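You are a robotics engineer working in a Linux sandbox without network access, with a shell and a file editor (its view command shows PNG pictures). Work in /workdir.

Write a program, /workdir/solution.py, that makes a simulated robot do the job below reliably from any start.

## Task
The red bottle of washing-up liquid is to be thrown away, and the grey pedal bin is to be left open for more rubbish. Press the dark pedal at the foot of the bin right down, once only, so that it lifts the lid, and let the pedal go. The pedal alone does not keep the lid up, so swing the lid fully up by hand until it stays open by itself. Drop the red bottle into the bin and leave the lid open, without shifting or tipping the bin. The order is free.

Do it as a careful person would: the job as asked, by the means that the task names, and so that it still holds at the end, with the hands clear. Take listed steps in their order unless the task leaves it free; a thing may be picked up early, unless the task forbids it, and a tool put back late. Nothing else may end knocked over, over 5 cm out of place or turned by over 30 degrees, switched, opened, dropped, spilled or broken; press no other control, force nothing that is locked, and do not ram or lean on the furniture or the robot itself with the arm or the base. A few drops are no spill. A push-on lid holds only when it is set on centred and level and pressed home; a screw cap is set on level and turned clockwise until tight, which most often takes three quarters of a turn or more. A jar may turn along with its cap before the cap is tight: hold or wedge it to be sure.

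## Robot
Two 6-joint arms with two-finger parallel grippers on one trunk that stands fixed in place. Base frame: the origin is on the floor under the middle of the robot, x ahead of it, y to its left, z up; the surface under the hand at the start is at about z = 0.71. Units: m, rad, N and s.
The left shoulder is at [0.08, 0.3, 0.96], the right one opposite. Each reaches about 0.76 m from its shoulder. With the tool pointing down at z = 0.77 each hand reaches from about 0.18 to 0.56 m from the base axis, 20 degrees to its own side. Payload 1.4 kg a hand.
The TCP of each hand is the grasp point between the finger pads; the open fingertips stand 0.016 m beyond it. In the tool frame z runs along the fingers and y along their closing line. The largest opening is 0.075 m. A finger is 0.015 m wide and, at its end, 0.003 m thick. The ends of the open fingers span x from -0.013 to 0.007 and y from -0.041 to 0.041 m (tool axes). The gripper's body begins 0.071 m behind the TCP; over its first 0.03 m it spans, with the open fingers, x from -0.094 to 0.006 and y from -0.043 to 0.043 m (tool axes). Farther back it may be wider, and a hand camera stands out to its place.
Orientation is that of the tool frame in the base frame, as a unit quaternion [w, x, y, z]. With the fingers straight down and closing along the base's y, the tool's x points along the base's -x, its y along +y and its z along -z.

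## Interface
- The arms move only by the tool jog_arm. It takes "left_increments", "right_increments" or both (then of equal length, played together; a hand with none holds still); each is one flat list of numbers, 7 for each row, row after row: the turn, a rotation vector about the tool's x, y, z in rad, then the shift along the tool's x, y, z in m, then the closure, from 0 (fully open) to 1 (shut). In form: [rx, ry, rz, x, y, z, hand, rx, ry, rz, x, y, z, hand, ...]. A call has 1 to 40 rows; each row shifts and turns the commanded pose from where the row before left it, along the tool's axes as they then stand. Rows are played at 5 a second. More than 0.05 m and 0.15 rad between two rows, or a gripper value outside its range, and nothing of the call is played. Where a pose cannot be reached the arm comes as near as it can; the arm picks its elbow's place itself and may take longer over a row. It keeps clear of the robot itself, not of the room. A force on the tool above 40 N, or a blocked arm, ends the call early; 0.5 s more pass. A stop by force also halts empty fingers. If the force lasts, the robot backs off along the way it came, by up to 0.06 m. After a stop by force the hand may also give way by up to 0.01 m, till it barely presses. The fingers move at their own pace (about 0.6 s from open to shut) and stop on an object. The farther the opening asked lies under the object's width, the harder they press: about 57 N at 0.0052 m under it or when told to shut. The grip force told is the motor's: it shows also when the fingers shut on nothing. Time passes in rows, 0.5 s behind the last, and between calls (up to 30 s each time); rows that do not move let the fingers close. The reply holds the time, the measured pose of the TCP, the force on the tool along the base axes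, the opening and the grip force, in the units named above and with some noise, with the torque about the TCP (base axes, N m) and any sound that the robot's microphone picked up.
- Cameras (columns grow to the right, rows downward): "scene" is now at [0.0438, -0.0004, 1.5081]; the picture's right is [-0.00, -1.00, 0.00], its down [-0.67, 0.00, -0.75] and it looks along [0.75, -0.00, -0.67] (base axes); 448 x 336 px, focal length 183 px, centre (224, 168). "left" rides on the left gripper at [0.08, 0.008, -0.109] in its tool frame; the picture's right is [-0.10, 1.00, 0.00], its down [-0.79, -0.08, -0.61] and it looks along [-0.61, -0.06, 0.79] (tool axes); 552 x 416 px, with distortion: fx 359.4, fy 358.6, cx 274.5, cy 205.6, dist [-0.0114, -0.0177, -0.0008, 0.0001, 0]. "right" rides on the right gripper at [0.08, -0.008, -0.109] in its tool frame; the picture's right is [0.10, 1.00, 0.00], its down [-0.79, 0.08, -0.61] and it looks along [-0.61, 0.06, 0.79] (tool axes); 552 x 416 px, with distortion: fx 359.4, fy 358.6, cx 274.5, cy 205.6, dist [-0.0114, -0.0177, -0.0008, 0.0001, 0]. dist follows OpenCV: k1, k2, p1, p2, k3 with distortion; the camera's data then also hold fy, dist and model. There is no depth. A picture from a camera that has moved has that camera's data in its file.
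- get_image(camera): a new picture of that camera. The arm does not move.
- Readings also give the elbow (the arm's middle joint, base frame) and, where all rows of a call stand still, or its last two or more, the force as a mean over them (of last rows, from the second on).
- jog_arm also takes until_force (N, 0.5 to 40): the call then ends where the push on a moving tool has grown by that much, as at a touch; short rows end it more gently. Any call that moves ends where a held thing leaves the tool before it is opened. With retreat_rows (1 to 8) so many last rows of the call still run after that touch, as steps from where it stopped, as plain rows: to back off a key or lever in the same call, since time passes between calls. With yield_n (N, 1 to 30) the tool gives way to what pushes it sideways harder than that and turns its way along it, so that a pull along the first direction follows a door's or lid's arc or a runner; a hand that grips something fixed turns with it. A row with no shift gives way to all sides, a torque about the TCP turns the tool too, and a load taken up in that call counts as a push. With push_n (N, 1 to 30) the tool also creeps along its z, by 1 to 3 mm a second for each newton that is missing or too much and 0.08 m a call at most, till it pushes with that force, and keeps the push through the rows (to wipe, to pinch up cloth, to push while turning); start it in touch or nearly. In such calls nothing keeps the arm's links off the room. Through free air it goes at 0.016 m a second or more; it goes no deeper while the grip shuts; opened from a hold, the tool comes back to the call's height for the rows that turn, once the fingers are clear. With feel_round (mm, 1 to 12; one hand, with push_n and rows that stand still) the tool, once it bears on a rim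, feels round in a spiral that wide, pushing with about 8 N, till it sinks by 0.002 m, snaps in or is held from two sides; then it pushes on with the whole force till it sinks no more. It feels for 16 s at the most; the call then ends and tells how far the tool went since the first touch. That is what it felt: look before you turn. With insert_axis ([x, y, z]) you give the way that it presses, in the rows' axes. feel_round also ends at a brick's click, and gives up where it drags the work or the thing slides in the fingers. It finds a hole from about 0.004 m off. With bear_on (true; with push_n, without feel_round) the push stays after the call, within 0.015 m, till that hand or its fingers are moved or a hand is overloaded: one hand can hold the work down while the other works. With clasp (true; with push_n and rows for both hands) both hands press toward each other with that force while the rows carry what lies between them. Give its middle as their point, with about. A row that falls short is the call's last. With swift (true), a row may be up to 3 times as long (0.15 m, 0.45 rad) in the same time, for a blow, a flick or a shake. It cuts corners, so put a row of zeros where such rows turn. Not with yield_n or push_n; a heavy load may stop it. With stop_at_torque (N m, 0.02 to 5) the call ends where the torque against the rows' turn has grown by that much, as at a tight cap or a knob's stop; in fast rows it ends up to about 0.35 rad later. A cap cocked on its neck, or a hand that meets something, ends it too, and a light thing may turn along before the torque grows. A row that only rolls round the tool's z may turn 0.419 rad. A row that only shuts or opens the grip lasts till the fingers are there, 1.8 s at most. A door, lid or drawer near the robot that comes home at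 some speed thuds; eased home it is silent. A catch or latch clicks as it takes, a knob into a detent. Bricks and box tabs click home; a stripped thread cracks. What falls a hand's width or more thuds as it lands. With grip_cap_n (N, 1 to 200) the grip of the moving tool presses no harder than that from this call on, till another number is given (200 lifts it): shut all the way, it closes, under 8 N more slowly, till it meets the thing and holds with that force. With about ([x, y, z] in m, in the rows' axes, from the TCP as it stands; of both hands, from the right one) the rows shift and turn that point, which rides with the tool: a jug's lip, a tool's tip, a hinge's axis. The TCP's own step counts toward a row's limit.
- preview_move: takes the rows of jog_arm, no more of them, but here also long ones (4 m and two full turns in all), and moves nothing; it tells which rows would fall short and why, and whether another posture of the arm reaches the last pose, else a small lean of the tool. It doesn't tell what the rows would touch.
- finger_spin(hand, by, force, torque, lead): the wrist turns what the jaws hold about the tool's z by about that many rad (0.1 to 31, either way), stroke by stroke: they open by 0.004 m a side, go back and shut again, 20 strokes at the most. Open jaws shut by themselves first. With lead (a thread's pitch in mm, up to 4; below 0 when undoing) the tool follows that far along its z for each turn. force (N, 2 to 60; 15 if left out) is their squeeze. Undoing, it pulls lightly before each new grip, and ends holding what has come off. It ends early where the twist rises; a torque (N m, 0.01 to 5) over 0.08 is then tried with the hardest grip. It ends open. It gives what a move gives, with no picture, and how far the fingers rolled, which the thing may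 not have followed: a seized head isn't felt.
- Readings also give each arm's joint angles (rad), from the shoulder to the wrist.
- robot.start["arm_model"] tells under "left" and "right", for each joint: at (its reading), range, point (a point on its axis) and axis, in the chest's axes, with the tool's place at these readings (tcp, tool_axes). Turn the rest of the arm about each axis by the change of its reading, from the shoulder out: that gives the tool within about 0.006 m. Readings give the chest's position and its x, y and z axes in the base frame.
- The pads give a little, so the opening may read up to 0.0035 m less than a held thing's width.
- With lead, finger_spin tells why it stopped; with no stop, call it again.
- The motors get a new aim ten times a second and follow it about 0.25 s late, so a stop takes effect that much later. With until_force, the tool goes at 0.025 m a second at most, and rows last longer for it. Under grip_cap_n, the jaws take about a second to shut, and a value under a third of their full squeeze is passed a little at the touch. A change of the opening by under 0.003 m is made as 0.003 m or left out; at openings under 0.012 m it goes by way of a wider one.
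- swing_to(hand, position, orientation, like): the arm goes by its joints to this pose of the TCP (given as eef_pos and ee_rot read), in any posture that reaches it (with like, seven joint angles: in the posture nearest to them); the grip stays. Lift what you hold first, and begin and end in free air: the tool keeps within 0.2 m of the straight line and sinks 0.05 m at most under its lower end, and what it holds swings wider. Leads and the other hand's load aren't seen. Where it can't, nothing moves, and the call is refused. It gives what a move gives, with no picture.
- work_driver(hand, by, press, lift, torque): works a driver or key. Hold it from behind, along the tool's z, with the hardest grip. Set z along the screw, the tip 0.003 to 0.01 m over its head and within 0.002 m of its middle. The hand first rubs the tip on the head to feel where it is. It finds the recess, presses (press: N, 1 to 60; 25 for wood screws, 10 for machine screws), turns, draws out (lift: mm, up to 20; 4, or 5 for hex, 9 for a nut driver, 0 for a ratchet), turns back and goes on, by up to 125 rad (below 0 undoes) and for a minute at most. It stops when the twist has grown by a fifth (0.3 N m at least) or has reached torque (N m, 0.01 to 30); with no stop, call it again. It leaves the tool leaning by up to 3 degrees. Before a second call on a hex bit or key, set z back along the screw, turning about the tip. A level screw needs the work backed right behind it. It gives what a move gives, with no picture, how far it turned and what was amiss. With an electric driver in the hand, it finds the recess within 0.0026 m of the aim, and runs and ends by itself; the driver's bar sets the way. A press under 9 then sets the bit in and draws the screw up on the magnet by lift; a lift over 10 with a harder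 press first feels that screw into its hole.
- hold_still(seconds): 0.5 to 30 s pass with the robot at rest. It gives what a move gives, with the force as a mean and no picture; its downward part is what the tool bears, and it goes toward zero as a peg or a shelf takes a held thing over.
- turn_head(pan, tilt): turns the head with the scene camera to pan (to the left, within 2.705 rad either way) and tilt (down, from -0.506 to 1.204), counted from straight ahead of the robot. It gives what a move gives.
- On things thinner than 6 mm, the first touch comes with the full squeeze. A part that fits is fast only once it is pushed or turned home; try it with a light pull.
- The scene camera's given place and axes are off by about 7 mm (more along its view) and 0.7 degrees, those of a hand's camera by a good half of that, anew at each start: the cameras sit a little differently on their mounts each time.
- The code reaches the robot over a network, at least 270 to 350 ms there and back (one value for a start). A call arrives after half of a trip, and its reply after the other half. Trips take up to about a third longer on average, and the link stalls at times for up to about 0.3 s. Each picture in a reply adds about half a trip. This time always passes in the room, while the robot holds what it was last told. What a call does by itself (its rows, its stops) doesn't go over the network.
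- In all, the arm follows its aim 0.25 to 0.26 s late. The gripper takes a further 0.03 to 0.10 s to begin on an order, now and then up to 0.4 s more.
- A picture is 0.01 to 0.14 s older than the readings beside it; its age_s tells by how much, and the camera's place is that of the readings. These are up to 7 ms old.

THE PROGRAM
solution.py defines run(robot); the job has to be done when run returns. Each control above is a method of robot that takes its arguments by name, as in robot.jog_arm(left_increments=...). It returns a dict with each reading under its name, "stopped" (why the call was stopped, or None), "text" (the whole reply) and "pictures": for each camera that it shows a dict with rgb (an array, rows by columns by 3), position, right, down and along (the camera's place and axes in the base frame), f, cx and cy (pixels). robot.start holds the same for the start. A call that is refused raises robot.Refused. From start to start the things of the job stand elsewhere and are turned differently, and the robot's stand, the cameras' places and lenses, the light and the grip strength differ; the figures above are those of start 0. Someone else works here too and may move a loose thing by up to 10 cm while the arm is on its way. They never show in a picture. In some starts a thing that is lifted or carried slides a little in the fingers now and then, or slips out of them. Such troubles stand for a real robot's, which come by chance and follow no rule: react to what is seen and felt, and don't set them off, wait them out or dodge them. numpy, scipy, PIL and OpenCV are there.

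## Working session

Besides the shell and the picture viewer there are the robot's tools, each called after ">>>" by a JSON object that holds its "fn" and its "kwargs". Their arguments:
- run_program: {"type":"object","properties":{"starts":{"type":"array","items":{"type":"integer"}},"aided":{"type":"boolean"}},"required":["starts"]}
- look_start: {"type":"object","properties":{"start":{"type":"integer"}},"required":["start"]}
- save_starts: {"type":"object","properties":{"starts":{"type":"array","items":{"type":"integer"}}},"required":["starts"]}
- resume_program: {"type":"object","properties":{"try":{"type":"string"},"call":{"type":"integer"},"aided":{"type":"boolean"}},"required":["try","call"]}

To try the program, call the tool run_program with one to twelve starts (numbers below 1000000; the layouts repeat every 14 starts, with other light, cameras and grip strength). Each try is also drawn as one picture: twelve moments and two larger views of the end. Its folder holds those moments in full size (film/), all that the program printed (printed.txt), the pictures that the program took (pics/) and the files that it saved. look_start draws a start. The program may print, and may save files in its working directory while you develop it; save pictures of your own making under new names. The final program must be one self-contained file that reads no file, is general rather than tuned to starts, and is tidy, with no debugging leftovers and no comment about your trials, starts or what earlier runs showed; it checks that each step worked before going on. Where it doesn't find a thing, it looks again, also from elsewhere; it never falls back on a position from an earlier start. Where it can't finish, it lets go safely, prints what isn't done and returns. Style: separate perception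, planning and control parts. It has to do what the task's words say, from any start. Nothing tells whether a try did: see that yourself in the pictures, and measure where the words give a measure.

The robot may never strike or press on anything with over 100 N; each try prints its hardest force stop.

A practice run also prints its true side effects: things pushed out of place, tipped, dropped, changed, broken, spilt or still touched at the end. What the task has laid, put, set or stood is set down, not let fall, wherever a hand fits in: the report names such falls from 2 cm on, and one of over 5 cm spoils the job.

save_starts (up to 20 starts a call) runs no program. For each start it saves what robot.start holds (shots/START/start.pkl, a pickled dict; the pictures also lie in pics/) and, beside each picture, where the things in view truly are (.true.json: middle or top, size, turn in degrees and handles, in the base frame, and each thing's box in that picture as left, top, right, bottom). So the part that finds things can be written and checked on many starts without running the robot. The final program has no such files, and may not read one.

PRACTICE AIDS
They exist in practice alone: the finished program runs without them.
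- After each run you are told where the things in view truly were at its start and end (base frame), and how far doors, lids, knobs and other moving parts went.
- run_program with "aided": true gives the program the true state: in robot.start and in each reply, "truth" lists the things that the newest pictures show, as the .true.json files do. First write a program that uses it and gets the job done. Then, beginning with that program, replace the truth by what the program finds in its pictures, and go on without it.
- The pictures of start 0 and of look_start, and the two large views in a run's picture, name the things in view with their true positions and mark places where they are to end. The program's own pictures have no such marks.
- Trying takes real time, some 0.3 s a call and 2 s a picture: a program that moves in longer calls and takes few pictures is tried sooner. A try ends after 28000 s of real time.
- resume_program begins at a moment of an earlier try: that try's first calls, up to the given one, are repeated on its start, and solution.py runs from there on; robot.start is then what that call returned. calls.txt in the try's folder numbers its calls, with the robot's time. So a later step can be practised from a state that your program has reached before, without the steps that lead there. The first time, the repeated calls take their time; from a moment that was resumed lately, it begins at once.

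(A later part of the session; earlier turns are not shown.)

```bash
cd /workdir && cat dev/p0_head.py dev/p1_shapes.py dev/p4_plan.py
```

```text
"""Throw the red bottle into the pedal bin and leave the lid open.

One hand holds the pedal down while the other swings the lid fully up. Then the
bottle is taken by its neck, lowered into the bin and let go.

The file has four parts: the shapes of the things, perception (pictures to
places), planning (places to clear arm paths) and control (the steps of the job,
each with its check). Units are m, rad, N and s, in the robot's base frame.
"""
from dataclasses import astuple, dataclass, replace
from itertools import product

import cv2
import numpy as np
from scipy import ndimage
from scipy.spatial import cKDTree, distance
from scipy.spatial.transform import Rotation, Slerp

rad = np.radians
UP = np.array([0.0, 0.0, 1.0])


class Unfinished(Exception):
    """A step of the job could not be done."""


def turn_about(axis, angle):
    """Rotation matrices about base axis 0, 1 or 2, for an array of angles."""
    angle = np.asarray(angle, float)
    i, j = (axis + 1) % 3, (axis + 2) % 3
    out = np.zeros(angle.shape + (3, 3))
    out[..., axis, axis] = 1.0
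    out[..., i, i] = out[..., j, j] = np.cos(angle)
    out[..., j, i] = np.sin(angle)
    out[..., i, j] = -np.sin(angle)
    return out


def rotation_vector(matrix):
    return Rotation.from_matrix(matrix).as_rotvec()


def rotation_matrix(vector):
    return Rotation.from_rotvec(vector).as_matrix()


def length(vectors):
    return np.linalg.norm(vectors, axis=-1)


def unit(vectors):
    return vectors / length(vectors)[..., None]


def grid(*axes):
    """Every combination of the given values, one array for each axis."""
    return np.array(list(product(*axes)), float).T


# ------------------------------------------------------------------ shapes

DESK_Z = 0.71

BIN_RADIUS = 0.125
RIM_Z = DESK_Z + 0.345
HINGE = np.array([0.125, 0.0, DESK_Z + 0.349])          # in the bin's axes
LID_RADIUS = 0.126
LID_THICKNESS = 0.032
LID_BY_PEDAL = rad(68)                                  # as far as the pedal lifts the lid
LID_OPEN = rad(94)
PEDAL_MIDDLE = np.array([-0.151, 0.0, DESK_Z + 0.043])  # of its top, in the bin's axes
PEDAL_TRAVEL = 0.028

COLLAR_MIDDLE = 0.202                                   # over the bottle's foot
COLLAR_WIDTH = 0.031
BOTTLE_THICKNESS = 0.05
FOOT_EDGE = np.array([0.025, 0.0, 0.003])               # what the bottle tips about, in its own axes


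@dataclass(frozen=True)
class Bin:
    """The bin's place. Its own x runs from the pedal to the hinge."""
    x: float
    y: float
    yaw: float
    lid: float

    @property
    def axes(self):
        return turn_about(2, self.yaw)

    @property
    def lid_axes(self):
        return self.axes @ turn_about(1, self.lid)

    def point(self, local):
        return np.asarray(local) @ self.axes.T + [self.x, self.y, 0.0]

    def lid_point(self, local):
        """A point given from the hinge, in the axes of the shut lid."""
        return np.asarray(local) @ self.lid_axes.T + self.point(HINGE)


@dataclass(frozen=True)
class Bottle:
    """The bottle's place: the middle of its collar, where its flat side faces, and how far it is tipped that way."""
    x: float
    y: float
    z: float
    yaw: float
    tilt: float

    @classmethod
    def on_desk(cls, x, y, yaw, tilt):
        return cls(x, y, DESK_Z + COLLAR_MIDDLE * np.cos(tilt) + BOTTLE_THICKNESS / 2 * np.sin(tilt), yaw, tilt)

    @property
    def collar(self):
        return np.array([self.x, self.y, self.z])

    @property
    def axes(self):
        return turn_about(2, self.yaw) @ turn_about(1, self.tilt)

    @property
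    def upright(self):
        return abs(self.tilt) < rad(30)

    def point(self, local):
        """A point given from the middle of the bottle's foot."""
        return (np.asarray(local) - COLLAR_MIDDLE * UP) @ self.axes.T + self.collar


def rings(*profile):
    """Points on level circles about the z axis, each given as (radius, height); a pair of radii gives an oval."""
    around = turn_about(2, np.linspace(0, 2 * np.pi, 40, endpoint=False))[:, :2, 0]
    return np.vstack([np.column_stack([around * radius, np.full(40, height)]) for radius, height in profile])


def slab(x, y, z, rounding):
    """Points on a box with rounded upright edges that spans the ranges x, -y to y, and z."""
    corners = product((x[0] + rounding, x[1] - rounding), (rounding - y, y - rounding), z)
    return np.vstack([rings((rounding, 0.0))[::5] + corner for corner in corners])


# The convex parts whose outlines the cameras see.
PEDAL = slab((-0.024, 0.024), 0.046, (-0.009, 0.0), 0.012) + PEDAL_MIDDLE
LID = rings((LID_RADIUS, 0.001), (LID_RADIUS, 0.0055), (0.112, 0.018), (0.06, 0.03)) - [0.123, 0.0, 0.0]
TAB = slab((-0.2675, -0.245), 0.0345, (0.001, 0.008), 0.004)
RIM = rings((0.123, RIM_Z - 0.011), (0.123, RIM_Z))
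WALL = rings(*[(0.122, DESK_Z + height) for height in (0.02, 0.07, 0.12, 0.334)])
FOOT = rings((BIN_RADIUS, DESK_Z), (BIN_RADIUS, DESK_Z + 0.02))

NOZZLE = rings((0.0098, 0.209), (0.0098, 0.222), (0.0077, 0.225))
COLLAR = rings((COLLAR_WIDTH / 2, 0.195), (COLLAR_WIDTH / 2, 0.209))
SHOULDER = rings((0.0113, 0.1945), ((0.0162, 0.0194), 0.175), ((0.022, 0.032), 0.15), ((0.025, 0.039), 0.125),
                 ((0.021, 0.033), 0.085))
BELLY = rings(((0.021, 0.033), 0.085), ((0.025, 0.04), 0.02), ((0.022, 0.037), 0.0))
BOTTLE = (NOZZLE, COLLAR, SHOULDER, BELLY)


@dataclass(frozen=True)
class Room:
    """What one arm has to keep clear of."""
    bin: Bin
    bottle: Bottle
    other_arm: tuple

    CLUTTER_Z = DESK_Z + 0.11       # the desk counts as bare only before the pedal and round the bottle

    def gaps(self, points):
        """For each obstacle, the points' signed distances to it."""
        z = points[..., 2]
        in_bin = (points - self.bin.point([0.0, 0.0, 0.0])) @ self.bin.axes
        in_lid = (points - self.bin.point(HINGE)) @ self.bin.lid_axes
        from_pedal = in_bin - PEDAL_MIDDLE
        from_disc = in_lid - [-HINGE[0], 0.0, LID_THICKNESS / 2 - 0.002]
        from_tab = np.abs(in_lid - [-0.262, 0.0, 0.002]) - [0.014, 0.037, 0.005]
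        from_axis = length(in_bin[..., :2])
        bare = np.maximum(0.22 - length(from_pedal[..., :2]), BIN_RADIUS - from_axis)
        gaps = {
            "wall": box_gap(np.abs(from_axis - BIN_RADIUS + 0.005) - 0.005, z - RIM_Z),
            "lid": np.minimum(box_gap(length(from_disc[..., :2]) - LID_RADIUS,
                                      np.abs(from_disc[..., 2]) - LID_THICKNESS / 2),
                              box_gap(*np.moveaxis(from_tab, -1, 0))),
            "pedal": box_gap(np.abs(from_pedal[..., 0]) - 0.028, np.abs(from_pedal[..., 1]) - 0.046,
                             from_pedal[..., 2]),
            "desk": z - DESK_Z,
            "trunk": np.minimum(box_gap(points[..., 0] - 0.15, z - 0.88),
                                box_gap(length(points[..., :2]) - 0.07, z - 1.6)),
        }
        middles, radii = self.other_arm
        flat = points.reshape(-1, 3)
        gaps["other arm"] = (distance.cdist(flat, middles) - radii).min(-1).reshape(z.shape) - 0.02
        if self.bottle is not None:
            balls = bottle_balls(self.bottle)
            gaps["bottle"] = (distance.cdist(flat, balls[:, :3]) - balls[:, 3]).min(-1).reshape(z.shape)
            bare = np.maximum(bare, (0.2 if self.bottle.upright else 0.4) - length((points - balls[2, :3])[..., :2]))
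        gaps["clutter"] = box_gap(z - self.CLUTTER_Z, bare)
        return gaps

    def overhang(self, point):
        """How far a point lies beyond the part of the desk, round the bin, that is trusted to bear the bottle."""
        ahead, aside, _ = (point - self.bin.point(np.zeros(3))) @ self.bin.axes
        return max(-0.245 - ahead, abs(aside) - 0.38, 0.0)


def bottle_balls(bottle):
    """Balls (x, y, z, radius) that cover the bottle: on its flat side, or standing and turned in any way."""
    heights, widths = np.array([(0.025, 0.043), (0.06, 0.042), (0.095, 0.042), (0.13, 0.042), (0.16, 0.033),
                                (0.185, 0.02), (0.205, 0.016), (0.217, 0.01)]).T
    radii, sides = (widths, [0]) if bottle.upright else (np.minimum(widths, 0.027), [-1, 1])
    return np.array([(*bottle.point([0.0, side * (width - radius), height]), radius)
                     for side in sides for height, width, radius in zip(heights, widths, radii)])


@dataclass(frozen=True)
class Planner:
    """Judges and finds poses and paths for one arm with a given opening and load."""
    model: ArmModel
    room: Room
    opening: float
    hanging: np.ndarray = None

    def with_lid(self, angle):
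        return replace(self, room=replace(self.room, bin=replace(self.room.bin, lid=angle)))

    def with_bottle(self, bottle):
        return replace(self, room=replace(self.room, bottle=bottle))

    def clearance(self, postures, touching=None):
        """The least gap in each posture. Touching maps an obstacle to the balls that may meet it."""
        middles, radii = self.model.balls(postures, self.opening, self.hanging)
        least = np.inf
        for name, gap in self.room.gaps(middles).items():
            gap = gap - radii
            if touching and name in touching:
                gap[..., touching[name]] = np.inf
            least = np.minimum(least, gap.min(-1))
        return least

    def merit(self, positions, tools, touching=None):
        """The clearance of each pose, cut down where a joint is near its limit."""
        postures, spare = self.model.posture(positions, tools)
        merit = 0.2 * (spare - 0.05)
        within = merit > 0
        if within.any():
            merit[within] = np.minimum(merit[within], self.clearance(postures[within], touching))
        return merit

    def path(self, start, goal, margin=0.04):
        """Postures from start to goal, straight if that is clear, else by one or two places between. Or None.

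        Near the ends, the margin shrinks to the clearance that they have. A hand with a load stays level.
        """
        ends = np.array([start, goal])
        end_gaps = self.clearance(ends) - 0.003
        end_places = self.model.pose(ends)[0]

        def shortfall(routes, steps):
            postures = route_postures(routes, steps)
            places, tools = self.model.pose(postures)
            away = length(places[..., None, :] - end_places)
            wanted = np.minimum(margin, (end_gaps + 0.25 * np.maximum(away - 0.01, 0)).min(-1))
            lack = wanted - self.clearance(postures)
            if self.hanging is not None:
                lack = np.maximum(lack, np.abs(tools[..., 2, 1]) - 0.15)
            return lack.max(-1)

        if shortfall(ends[None], 60)[0] <= 0:
            return route_postures(ends, 60)
        rng = np.random.default_rng(0)
        low, high = self.model.limits.T + [[0.1], [-0.1]]
        for spread in (0.15, 0.25, 0.35, 0.5, 0.5, 0.7, 0.7, 0.9):
            shares = np.sort(rng.uniform(0, 1, (250, 2, 1)), axis=1)
            offsets = spread * (rng.normal(size=(250, 1, 6)) + 0.5 * rng.normal(size=(250, 2, 6)))
            between = np.clip(start + shares * (goal - start) + offsets, low, high)
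            routes = np.concatenate([np.tile(start, (250, 1, 1)), between, np.tile(goal, (250, 1, 1))], 1)
            routes = routes[shortfall(routes, 5) <= 0]
            for route in routes[np.argsort(length(np.diff(routes, axis=1)).sum(-1))]:
                if shortfall(route[None], 30)[0] <= 0:
                    return route_postures(route, 30)
        return None


def route_postures(routes, steps):
    """Evenly spaced postures along each leg of routes (..., corner, joint)."""
    shares = np.arange(1, steps + 1)[:, None] / steps
    legs = routes[..., :-1, None, :] + shares * np.diff(routes, axis=-2)[..., None, :]
    return np.concatenate([routes[..., :1, :], legs.reshape(routes.shape[:-2] + (-1, 6))], -2)


def bearing(model, point):
    away = point - model.base
    return np.arctan2(away[..., 1], away[..., 0])


def rest_pose(model):
    """Where a hand waits, clear of the desk and of the head's view."""
    return np.array([0.27, np.copysign(0.33, model.base[1]), 0.98]), tool_axes(0.0, rad(80))


def plan_retreat(planner, position, tool):
    """A place a short way back along the fingers and up."""
    back, rise = grid((0.0, 0.04, 0.08), (0.0, 0.04, 0.08))
    places = position - back[:, None] * tool[:, 2] + rise[:, None] * UP
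    merit = planner.merit(places, np.tile(tool, (len(places), 1, 1)))
    return places[np.argmax(np.minimum(merit, 0.03) + 0.1 * back + 0.05 * rise)]


PRESS_POINT = PEDAL_MIDDLE + [-0.008, 0.0, 0.0]


def plan_press(planner):
    """The tool's axes for pressing the pedal with the shut fingertips, and their merit."""
    bin_ = planner.room.bin
    point = bin_.point(PRESS_POINT)
    swing, pitch, roll = grid(rad(np.arange(-50, 51, 10)), rad(np.arange(40, 81, 5)), rad(np.arange(-90, 91, 15)))
    tools = tool_axes(bearing(planner.model, point) + swing, pitch, roll)
    touching = {"pedal": FINGERS, "desk": FINGERS}
    merit = np.min([planner.merit(point + rise * UP - tools @ FINGERTIP, tools, touching)
                    for rise in (0.05, 0.0, -PEDAL_TRAVEL)], 0)
    best = np.argmax(np.minimum(merit, 0.035) + 0.008 * pitch - 0.004 * np.abs(swing) - 0.002 * np.abs(roll))
    return tools[best], merit[best]


def plan_push(planner):
    """Where on the lid's underside the shut fingertips push it up, the tool's axes, and their merit."""
    bin_ = planner.room.bin
    reach, side, swing, pitch, roll = grid((0.17, 0.19, 0.21), (-0.05, -0.025, 0.0, 0.025, 0.05),
                                           rad(np.arange(-45, 46, 15)), rad([-30, -20, -10, 0]),
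                                           rad([-50, -25, 0, 25, 50]))
    spots = np.column_stack([-reach, side, np.full_like(reach, -0.002)])
    tools = tool_axes(bearing(planner.model, bin_.point(HINGE)) + swing, pitch, roll)
    merit = np.inf
    for lid, hand in ((LID_BY_PEDAL, LID_BY_PEDAL - rad(14)), (LID_BY_PEDAL,) * 2, (LID_OPEN,) * 2):
        tips = replace(bin_, lid=hand).lid_point(spots)
        merit = np.minimum(merit, planner.with_lid(lid).merit(tips - tools @ FINGERTIP, tools, {"lid": FINGERTIPS}))
    square = tools[:, :, 2] @ bin_.axes[:, 0]
    awkward = 0.05 * np.abs(side) + 0.003 * np.abs(roll) - 0.02 * square - 0.1 * reach
    best = np.argmax(np.minimum(merit, 0.025) - awkward)
    return spots[best], tools[best], merit[best]


@dataclass(frozen=True)
class Hold:
    """A place to grip the bottle."""
    height: float       # from its foot
    depth: float        # how far behind the TCP it is to lie in the fingers
    widths: tuple       # the least and the most that the shut fingers may read there
    stages: tuple       # how far short of it the hand stops after each of its looks


# A standing bottle is carried by its neck. A fallen one is first stood up by its cap, which can swivel between
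# the fingertips. The body is too wide to drop out of the open fingers, so the waist serves only for dragging.
NECK = Hold(0.196, 0.004, (0.023, 0.039), (0.06, 0.03, 0.0, 0.0))
CAP = replace(NECK, height=0.204, depth=-0.004)
WAIST = Hold(0.075, 0.0, (0.06, 0.08), (0.07, 0.05, 0.0))
AT_BOTTLE = {"bottle": FINGERS, "desk": FINGERS}
STAND_OFF = 0.10


@dataclass(frozen=True)
class Grip:
    """A hold, the tool's axes at first and at last, the step that the bottle is to make, and their merit."""
    hold: Hold
    tool: np.ndarray
    last_tool: np.ndarray
    step: np.ndarray
    merit: float


def grip_place(bottle, hold, tools):
    """The hand's place at a hold, with the fingertips clear of the desk."""
    place = bottle.point(hold.height * UP) + tools @ (0.003, 0.0, hold.depth)
    return place + np.maximum(DESK_Z + 0.025 - place[..., 2:], 0) * UP


def plan_grip(planner, hold, step, turn=0.0):
    """A grip with the closing line level and square to the bottle, for a step and a turn about the vertical."""
    bottle = planner.room.bottle
    if bottle.upright:
        swing, pitch = grid(rad(np.arange(-60, 61, 5)), rad(np.arange(0, 61, 5)))
        tools = tool_axes(bearing(planner.model, bottle.collar) + swing, pitch)
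        awkward = 0.01 * np.abs(pitch - rad(10)) + 0.015 * np.abs(swing)
    else:
        side, pitch = grid((0.0, np.pi), rad(np.arange(40, 111, 5)))
        tools = tool_axes(bottle.yaw + side, pitch)
        awkward = 0.01 * np.abs(pitch - rad(70))
    places, last_tools = grip_place(bottle, hold, tools), turn_about(2, turn) @ tools
    merit = np.min([planner.merit(places - STAND_OFF * tools[..., 2], tools, AT_BOTTLE),
                    planner.merit(places, tools, AT_BOTTLE),
                    planner.merit(places + step, last_tools, {**AT_BOTTLE, "bottle": slice(None)})], 0)
    best = np.argmax(np.minimum(merit, 0.035) - awkward)
    return Grip(hold, tools[best], last_tools[best], step, merit[best])


def plan_lift(planner):
    """A grip that lifts the standing bottle clear of the desk."""
    return plan_grip(planner, NECK, 0.075 * UP)


def raised(bottle, step, share):
    """A fallen bottle on its way up. It turns about the edge of its foot, which first slides by the step."""
    tilt = bottle.tilt * (1 - share)
    slid = min(COLLAR_MIDDLE * (np.sin(bottle.tilt) - np.sin(tilt)) / max(length(step), 1e-6), 1.0)
    edge_to_collar = replace(bottle, tilt=tilt).axes @ (COLLAR_MIDDLE * UP - FOOT_EDGE)
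    return Bottle(*(bottle.point(FOOT_EDGE) + slid * step + edge_to_collar), bottle.yaw, tilt)


def plan_raise(planner):
    """A grip on the cap that stands a fallen bottle up. The hand turns along with it as far as it can."""
    bottle = planner.room.bottle
    grip = plan_grip(planner, CAP, 0.03 * UP)
    if grip.merit < 0:
        return grip
    turns, lying_along = rad(np.arange(-30, 91, 10)), turn_about(2, bottle.yaw)
    options = []
    for slide in np.arange(0.0, 0.121, 0.03):
        step, merit = slide * lying_along[:, 0], grip.merit
        for share in (0.25, 0.5, 0.75, 1.0):
            rising = raised(bottle, step, share)
            tools = rotation_matrix(-share * turns[:, None] * lying_along[:, 1]) @ grip.tool
            merit = np.minimum(merit, planner.with_bottle(rising).merit(grip_place(rising, CAP, tools), tools, AT_BOTTLE))
        merit = np.minimum(merit, plan_lift(planner.with_bottle(rising)).merit)
        worth = np.minimum(merit, 0.02) + 0.003 * turns - 0.02 * slide - 0.1 * planner.room.overhang(rising.collar)
        best = np.argmax(worth)
        options.append((worth[best], replace(grip, last_tool=tools[best], step=step, merit=merit[best])))
    return max(options, key=lambda option: option[0])[1]


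def raising_poses(bottle, grip):
    """The hand's places and axes while it stands the bottle up."""
    shares = np.linspace(0.05, 1.0, 20)
    tools = grip.tool @ rotation_matrix(shares[:, None] * rotation_vector(grip.tool.T @ grip.last_tool))
    places = [grip_place(raised(bottle, grip.step, share), CAP, tool) for share, tool in zip(shares, tools)]
    return np.array(places), tools


def dragged(bottle, step, turn):
    """The bottle after its waist has made a step and a turn about the vertical."""
    waist = bottle.point(WAIST.height * UP)
    return Bottle(*(waist + step + turn_about(2, turn) @ (bottle.collar - waist)), bottle.yaw + turn, bottle.tilt)


def may_drag(room, step, turn):
    """Whether the bottle stays off the bin on the way, and ends with its weight on the desk."""
    if room.overhang(room.bottle.point(WAIST.height * UP) + step) > 0:
        return False
    balls = np.vstack([bottle_balls(dragged(room.bottle, share * step, share * turn)) for share in (0.4, 0.7, 1.0)])
    gaps = room.gaps(balls[:, :3])
    return np.all(np.minimum(gaps["wall"], gaps["pedal"]) > balls[:, 3])


def plan_drag(planner):
    """A grip on the waist for the least drag that lays a fallen bottle where it can be stood up."""
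    bottle = planner.room.bottle
    best = plan_grip(planner, WAIST, np.zeros(3))
    if best.merit < 0:
        return best
    best = replace(best, merit=0.0)
    inward = bearing(planner.model, bottle.collar) + np.pi
    drags = product(np.arange(0.04, 0.3, 0.04), rad(np.arange(-120, 121, 15)), rad(np.arange(-90, 91, 15)))
    for way, veer, turn in sorted(drags, key=lambda drag: drag[0] + 0.1 * abs(drag[2])):
        step = way * turn_about(2, inward + veer)[:, 0]
        if may_drag(planner.room, step, turn):
            grip = plan_grip(planner, WAIST, step + 0.01 * UP, turn)
            merit = min(grip.merit, plan_raise(planner.with_bottle(dragged(bottle, step, turn))).merit - 0.005)
            if merit > best.merit:
                best = replace(grip, merit=merit)
            if merit > 0.014:
                break
    return best


def hanging_balls(*leans):
    """Balls that cover the held bottle, with its foot swung ahead by any of these angles."""
    return np.vstack([bottle_balls(Bottle(0.0, 0.0, 0.0, 0.0, -lean))[:6] for lean in leans])


# To reach over the bin the hand points up. The bottle leans along with it, until it swivels in the fingers.
CARRIED = hanging_balls(0.0, rad(22))
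NOD = rad(12)                                       # the hand takes so much of that back on its way into the bin
LOWERED = hanging_balls(rad(-5), rad(10))


def plan_drop(planner, source):
    """Three poses that bring the held bottle from its source into the bin: beside, over and in it. Or None."""
    model, planner = planner.model, replace(planner.with_bottle(None), opening=COLLAR_WIDTH)
    middle = planner.room.bin.point([0.0, 0.0, RIM_Z + COLLAR_MIDDLE])
    heading = bearing(model, middle)
    ahead = turn_about(2, heading)[:, 0]

    short, rise, pitch = grid(np.arange(0.03, 0.061, 0.005), (0.035, 0.045, 0.055), rad(np.arange(-25, 11, 2.5)))
    places, tools = middle - short[:, None] * ahead + rise[:, None] * UP, tool_axes(heading, pitch)
    spare = model.posture(places, tools)[1]
    best = np.argmax(np.minimum(spare, 0.3) - 4 * short + 4 * rise + 0.1 * pitch)
    over, middle, pitch = (places[best], tools[best]), middle + rise[best] * UP, pitch[best]
    if spare[best] < 0.05:
        return None

    away, round_ = grid(np.arange(0.22, 0.33, 0.02), rad(np.arange(-180, 180, 5)))
    places = middle + away[:, None] * turn_about(2, round_)[..., 0]
    tools = tool_axes(bearing(model, places), pitch)
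    merit = np.min([replace(planner, hanging=CARRIED).merit(places + offset, tools)
                    for offset in (0.0, -0.1 * UP, 0.02 * tools[..., 2])], 0)
    best = np.argmax(np.minimum(merit, 0.045) - 0.1 * length((places - source)[:, :2]))
    beside = places[best], tools[best]
    if merit[best] < 0.02:
        return None

    short, sink = grid((0.01, 0.02, 0.03), np.arange(0.08, 0.22, 0.01))
    places, tools = middle - short[:, None] * ahead - sink[:, None] * UP, tool_axes(heading, pitch + NOD + 0 * sink)
    merit = replace(planner, hanging=LOWERED).merit(places, tools)
    best = np.argmax(np.minimum(merit, 0.03) + 0.05 * sink - 0.03 * short)
    return (beside, over, (places[best], tools[best])) if merit[best] > 0.015 else None
```

```bash
cd /workdir && cat dev/p5_ctl.py dev/dbg.py dev/r_topple.py dev/r_topple2.py dev/sb.sh
```

```text
# ----------------------------------------------------------------- control

OPEN, SHUT = 0.0, 1.0
FULL_GRIP = 200


class Head:
    """Looks with the head's camera."""
    GLANCES = ((0.0, 0.0), (0.25, 0.0), (-0.25, 0.0), (0.0, 0.2), (0.0, -0.2))

    def __init__(self, robot):
        self.robot = robot
        self.home = np.array(robot.start["head pan, tilt"])
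        self.glance = self.GLANCES[0]
        self.error = None

    def look(self, glance=GLANCES[0]):
        if glance != self.glance:
            pan, tilt = map(float, self.home + glance)
            self.robot.turn_head(pan=pan, tilt=tilt)
            self.glance = glance
        return View(self.robot.get_image(camera="scene")["pictures"]["scene"], self.error)

    def search(self, find, *clues):
        """What find makes of the view, or None. Where it finds nothing, the head turns and looks again."""
        for glance in self.GLANCES:
            found = find(self.look(glance), *clues)
            if found is not None:
                return found
        return None


class Arm:
    """Moves one arm.

    The hand truly lies an offset and a twist from where it is read; its camera shows by how much. The goal
    is the posture that the arm is truly to take. The joints are soft, so the aim that the robot is given
    lies beyond the goal: by what they give under the load, and by a trim learnt from the readings.
    """
    ROW_SHIFT, ROW_TURN, MOST_ROWS = 0.04, 0.13, 40
    MOST_MISS = 0.05
    MOST_TRIM = np.repeat([0.05, 0.15], 3)          # a shift and a turn, in the base's axes
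    WRIST = np.array([0.0, 0.0, -0.2])              # in the tool's axes

    def __init__(self, robot, side):
        self.robot, self.side = robot, side
        self.model = ArmModel(robot.start, side)
        self.reading = robot.start
        self.closure = OPEN
        self.sounds = ""
        self.offset, self.twist = np.zeros(3), np.eye(3)        # in the tool's axes, as read
        self.start_afresh(load=0.0)

    def stay(self, load):
        """Take the present posture as the goal. The load is the upward force on the fingertips."""
        self.goal, self.load, self.trim = self.posture, load, np.zeros(6)

    def start_afresh(self, load):
        """Where the robot has set its aim by itself: reckon that aim from the present posture."""
        self.stay(load)
        self.aim = self.aim_for(self.goal, load)

    def restate_aim(self):
        """In free air: give the robot the aim as a whole pose, so that both count the next steps from the same."""
        position, tool = self.aim
        x, y, z, w = Rotation.from_matrix(tool).as_quat().tolist()
        self.take_in(self.robot.swing_to(hand=self.side, position=position.tolist(), orientation=[w, x, y, z],
                                         like=list(self.reading[f"{self.side}_joint angles"])))

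    def plain_aim(self, postures, loads):
        """The aim without the trim, and whether or not it is within reach."""
        positions, tools = self.model.pose(postures - loads * self.model.give(postures))
        tools = tools @ self.twist.T
        return positions - tools @ self.offset, tools

    def aim_for(self, postures, loads):
        positions, tools = self.plain_aim(postures, loads)
        return self.model.within_reach(positions + self.trim[:3], rotation_matrix(self.trim[3:]) @ tools)

    @property
    def read_pose(self):
        w, x, y, z = self.reading[f"{self.side}_ee_rot"]
        return np.array(self.reading[f"{self.side}_eef_pos"]), Rotation.from_quat([x, y, z, w]).as_matrix()

    @property
    def pose(self):
        position, tool = self.read_pose
        return position + tool @ self.offset, tool @ self.twist

    @property
    def posture(self):
        return self.model.posture(*self.pose)[0]

    @property
    def tip(self):
        position, tool = self.pose
        return position + tool @ FINGERTIP

    @property
    def miss(self):
        """The way from where the hand is to where it is to be."""
        return self.model.pose(self.goal)[0] - self.pose[0]

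    @property
    def opening(self):
        return self.reading[f"{self.side}_width"]

    @property
    def holding(self):
        return self.closure == SHUT and 0.008 < self.opening < FULL_OPENING - 0.002

    def look(self):
        (read_position, read_tool), (position, tool) = self.read_pose, self.pose
        wrist = read_position + read_tool @ self.WRIST
        error = np.append(position + tool @ self.WRIST - wrist, rotation_vector(tool @ read_tool.T))
        return View(self.robot.get_image(camera=self.side)["pictures"][self.side], error, wrist)

    def correct(self, error):
        """Take in the hand's error, as found in its last view."""
        before, tool = self.posture, self.read_pose[1]
        self.twist = rotation_matrix(error[3:] @ tool)
        self.offset = error[:3] @ tool + self.WRIST - self.twist @ self.WRIST
        self.goal = self.goal + self.posture - before

    def take_in(self, reading):
        self.reading = reading
        self.sounds += reading.get("heard") or ""
        show(self, 'play')

    def play(self, rows, **options):
        flat = [float(value) for row in rows for value in (*row, self.closure)]
        self.take_in(self.robot.jog_arm(**{f"{self.side}_increments": flat}, **options))
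        reason = self.reading["stopped"]
        if reason:
            self.wait(1.0)
            self.start_afresh(self.load if self.holding else 0.0)
            raise Unfinished(f"the {self.side} arm was stopped: {reason}")

    def wait(self, seconds):
        self.take_in(self.robot.hold_still(seconds=seconds))

    def grip(self, closure, most_force=FULL_GRIP):
        self.closure = closure
        self.play(np.zeros((1, 6)), grip_cap_n=most_force)

    def lead(self, positions, tools, pace):
        """Lead the aim through these poses, easing in and out."""
        positions = np.vstack([self.aim[0], positions])
        turns = Rotation.from_matrix(np.concatenate([[self.aim[1]], tools]))
        costs = np.maximum(length(np.diff(positions, axis=0)) / self.ROW_SHIFT,
                           (turns[:-1].inv() * turns[1:]).magnitude() / self.ROW_TURN) / pace
        marks = np.concatenate([[0.0], np.cumsum(costs + 1e-6)])
        rows_in_all = np.pi / 2 * marks[-1]
        calls = int(np.ceil(rows_in_all / self.MOST_ROWS))
        count = max(int(np.ceil(rows_in_all / calls)), 2)
        eased = (1 - np.cos(np.pi * np.arange(1, count + 1) / count)) / 2
        for call in range(calls):
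            at = np.minimum((call + eased) / calls, 1.0) * marks[-1]
            places = np.column_stack([np.interp(at, marks, column) for column in positions.T])
            rows = []
            for place, tool in zip(places, Slerp(marks, turns)(at).as_matrix()):
                position, axes = self.aim
                rows.append([*rotation_vector(axes.T @ tool), *((place - position) @ axes)])
                self.aim = place, tool
            self.play(rows)
            if "out of reach" in self.reading["text"]:
                self.check_arrived()
                self.start_afresh(self.load)
                return

    def check_arrived(self):
        if length(self.miss) > self.MOST_MISS:
            self.start_afresh(self.load)
            raise Unfinished(f"the {self.side} hand did not get to its place")

    def follow(self, postures, pace=1.0, load=None):
        """Lead the goal through these postures, while the load changes evenly to a new one."""
        loads = np.linspace(self.load, self.load if load is None else load, len(postures) + 1)[1:]
        self.goal, self.load = postures[-1], loads[-1]
        self.lead(*self.aim_for(postures, loads[:, None]), pace)

    def move(self, position, tool=None, pace=1.0, load=None):
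        """Lead the goal along a straight line."""
        start, axes = self.model.pose(self.goal)
        turn = np.zeros(3) if tool is None else rotation_vector(axes.T @ tool)
        shares = np.linspace(0.05, 1.0, 20)[:, None]
        postures, spare = self.model.posture(start + shares * (position - start), axes @ rotation_matrix(shares * turn))
        if spare[-1] < 0 or spare.min() < -0.1:
            raise Unfinished(f"the {self.side} arm does not reach so far")
        self.follow(postures, pace, load)

    def shift(self, step, pace=1.0, load=None):
        self.move(self.model.pose(self.goal)[0] + step, pace=pace, load=load)

    def learn(self):
        """In free air: from the next move on, make up for what the hand now lags behind its aim."""
        position, tool = self.plain_aim(self.posture, self.load)
        lag = np.append(self.aim[0] - position, rotation_vector(self.aim[1] @ tool.T))
        self.trim = np.clip(lag, -self.MOST_TRIM, self.MOST_TRIM)

    def forget(self):
        """Drop the trim, which holds only near where it was learnt."""
        self.trim = np.zeros(6)

    def settle(self, within, tries=4):
        """In free air: bring the hand close to its goal."""
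        for _ in range(tries):
            if length(self.miss) < within:
                break
            self.learn()
            self.follow(self.goal[None], pace=0.3)
        self.check_arrived()




np.set_printoptions(precision=3, suppress=True, linewidth=200)
DETAIL=open('detail.txt','w')
import pickle,sys,traceback
def truth(d,name):
    for x in d.get('truth') or []:
        if x['name']==name: return x
def where():
    f=sys._getframe(2); out=[]
    while f:
        if type(f.f_locals.get('self')).__name__=='Job': out.append(f.f_code.co_name)
        f=f.f_back
    return '<'.join(out[:2])
def show(arm,tag):
    d=arm.reading; p,R=arm.pose
    a=truth(d,'pedal'); b=truth(d,'pedal bin lid'); c=truth(d,'pedal bin'); w=truth(d,'washing-up liquid')
    mm=lambda v: ','.join(str(int(round(1000*x))) for x in v)
    print(len(LOG)-1,where(),arm.side[0],d['t'],mm(p),'miss',mm(arm.miss),'off',mm(p-arm.read_pose[0]),f'L{arm.load:.1f}','F',','.join(str(round(x)) for x in d[arm.side+'_ft_force']),'w',mm([arm.opening]),d['stopped'] or '',
          *(('|',a and a['now'],b and b['now'],c and (mm(c['centre'][:2]),c['yaw'],c['tilt']),w and (mm(w['centre']),w['tilt'])) if d.get('truth') else ()),d.get('heard',''),file=DETAIL,flush=True)
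def note(tag,fit):
    if fit is None: print('   ',tag,None,file=DETAIL,flush=True); return
    f=fit.figures.copy()
    if tag in('bin','lid','pedal'): f[2:]*=57.3
    else: f[3:]*=57.3
    print('   ',len(LOG)-1,tag,f,round(fit.score),fit.matched.round(2),(fit.error*np.repeat([1e3,57.3],3)).round(1),file=DETAIL,flush=True)
LOG=[]
class Logged:
    """dev wrapper: keeps every reply for offline work"""
    def __init__(s,robot):
        s._r=robot; s.start=robot.start; s.Refused=robot.Refused; LOG.append(('start',{},robot.start))
    def __getattr__(s,name):
        f=getattr(s._r,name)
        def call(**kw):
            d=f(**kw); LOG.append((name,dict(kw,tag=where()),d)); return d
        return call
plain_run=run
def run(robot):
    try: plain_run(Logged(robot))
    finally: pickle.dump(LOG,open('log.pkl','wb'))

# dev only: knock the bottle over before throwing it away
plain_throw=Job.throw_away
def topple_first(job):
    job.bottle=b=job.search_bottle(); arm,grip=job.choose_grip()
    rng=np.random.default_rng(int(abs(b.x)*1e7))
    while True:
        a=b.yaw+np.pi*rng.integers(2)+rad(30)*rng.normal(); d=turn_about(2,a)[:,0]
        if (b.collar+0.14*d)[1]<0.32 and (b.collar+0.14*d)[0]>0.29: break
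    print('topple',round(np.degrees(a))%360)
    arm.grip(OPEN); job.travel(arm,grip_place(b,NECK,grip.tool)+grip.tool@(0.015,0,-0.1),grip.tool)
    f=find_bottle_near(arm.look(),b)
    if f: b=f[0]; arm.correct(f[1])
    arm.grip(SHUT)
    tool=tool_axes(bearing(arm.model,b.collar),rad(45)); tip=tool@FINGERTIP
    job.travel(arm,b.collar-0.04*d+0.07*UP-tip,tool)
    arm.move(b.collar-0.04*d-tip-0.004*UP,pace=0.3); arm.settle(0.004)
    arm.move(b.collar+0.06*d-tip-0.008*UP,pace=0.3); arm.shift(0.08*UP); arm.wait(2.0)
    job.withdraw(arm)
    w=truth(job.head.robot.get_image(camera='scene'),'washing-up liquid'); print('lies',w and (w['centre'],w['yaw'],w['tilt']))
    plain_throw(job)
Job.throw_away=topple_first

# dev only: knock the bottle over before throwing it away
plain_throw=Job.throw_away
def topple_first(job):
    job.bottle=b=job.search_bottle(); arm,grip=job.choose_grip()
    rng=np.random.default_rng(int(abs(b.x)*1e7))
    while True:
        a=(rad(rng.uniform(-25,70)) if job.bin.yaw>-0.5 else rad(rng.uniform(170,235))); d=turn_about(2,a)[:,0]
        if (b.collar+0.14*d)[1]<0.33 and (b.collar+0.14*d)[0]>0.29: break
    print('topple',round(np.degrees(a))%360)
    arm.grip(OPEN); job.travel(arm,grip_place(b,NECK,grip.tool)+grip.tool@(0.015,0,-0.1),grip.tool)
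    f=find_bottle_near(arm.look(),b)
    if f: b=f[0]; arm.correct(f[1])
    arm.grip(SHUT)
    tool=tool_axes(bearing(arm.model,b.collar),rad(45)); tip=tool@FINGERTIP
    job.travel(arm,b.collar-0.04*d+0.07*UP-tip,tool)
    arm.move(b.collar-0.04*d-tip-0.004*UP,pace=0.3); arm.settle(0.004)
    arm.move(b.collar+0.06*d-tip-0.008*UP,pace=0.3); arm.shift(0.08*UP); arm.wait(2.0)
    job.withdraw(arm)
    w=truth(job.head.robot.get_image(camera='scene'),'washing-up liquid'); print('lies',w and (w['centre'],w['yaw'],w['tilt']))
    plain_throw(job)
Job.throw_away=topple_first
#!/bin/bash
sed -E 's/<[a-z_]+//; s/\| [-0-9.]+ [0-9.]+ \([^)]*\)/|/; s/stopped in row/ROW/; s/\((left|right) hand\): the held.*one\./SLIP/; s/ +/ /g' runs/$1/detail.txt | grep -vE "${2:-^XX}" | cut -c1-130
```

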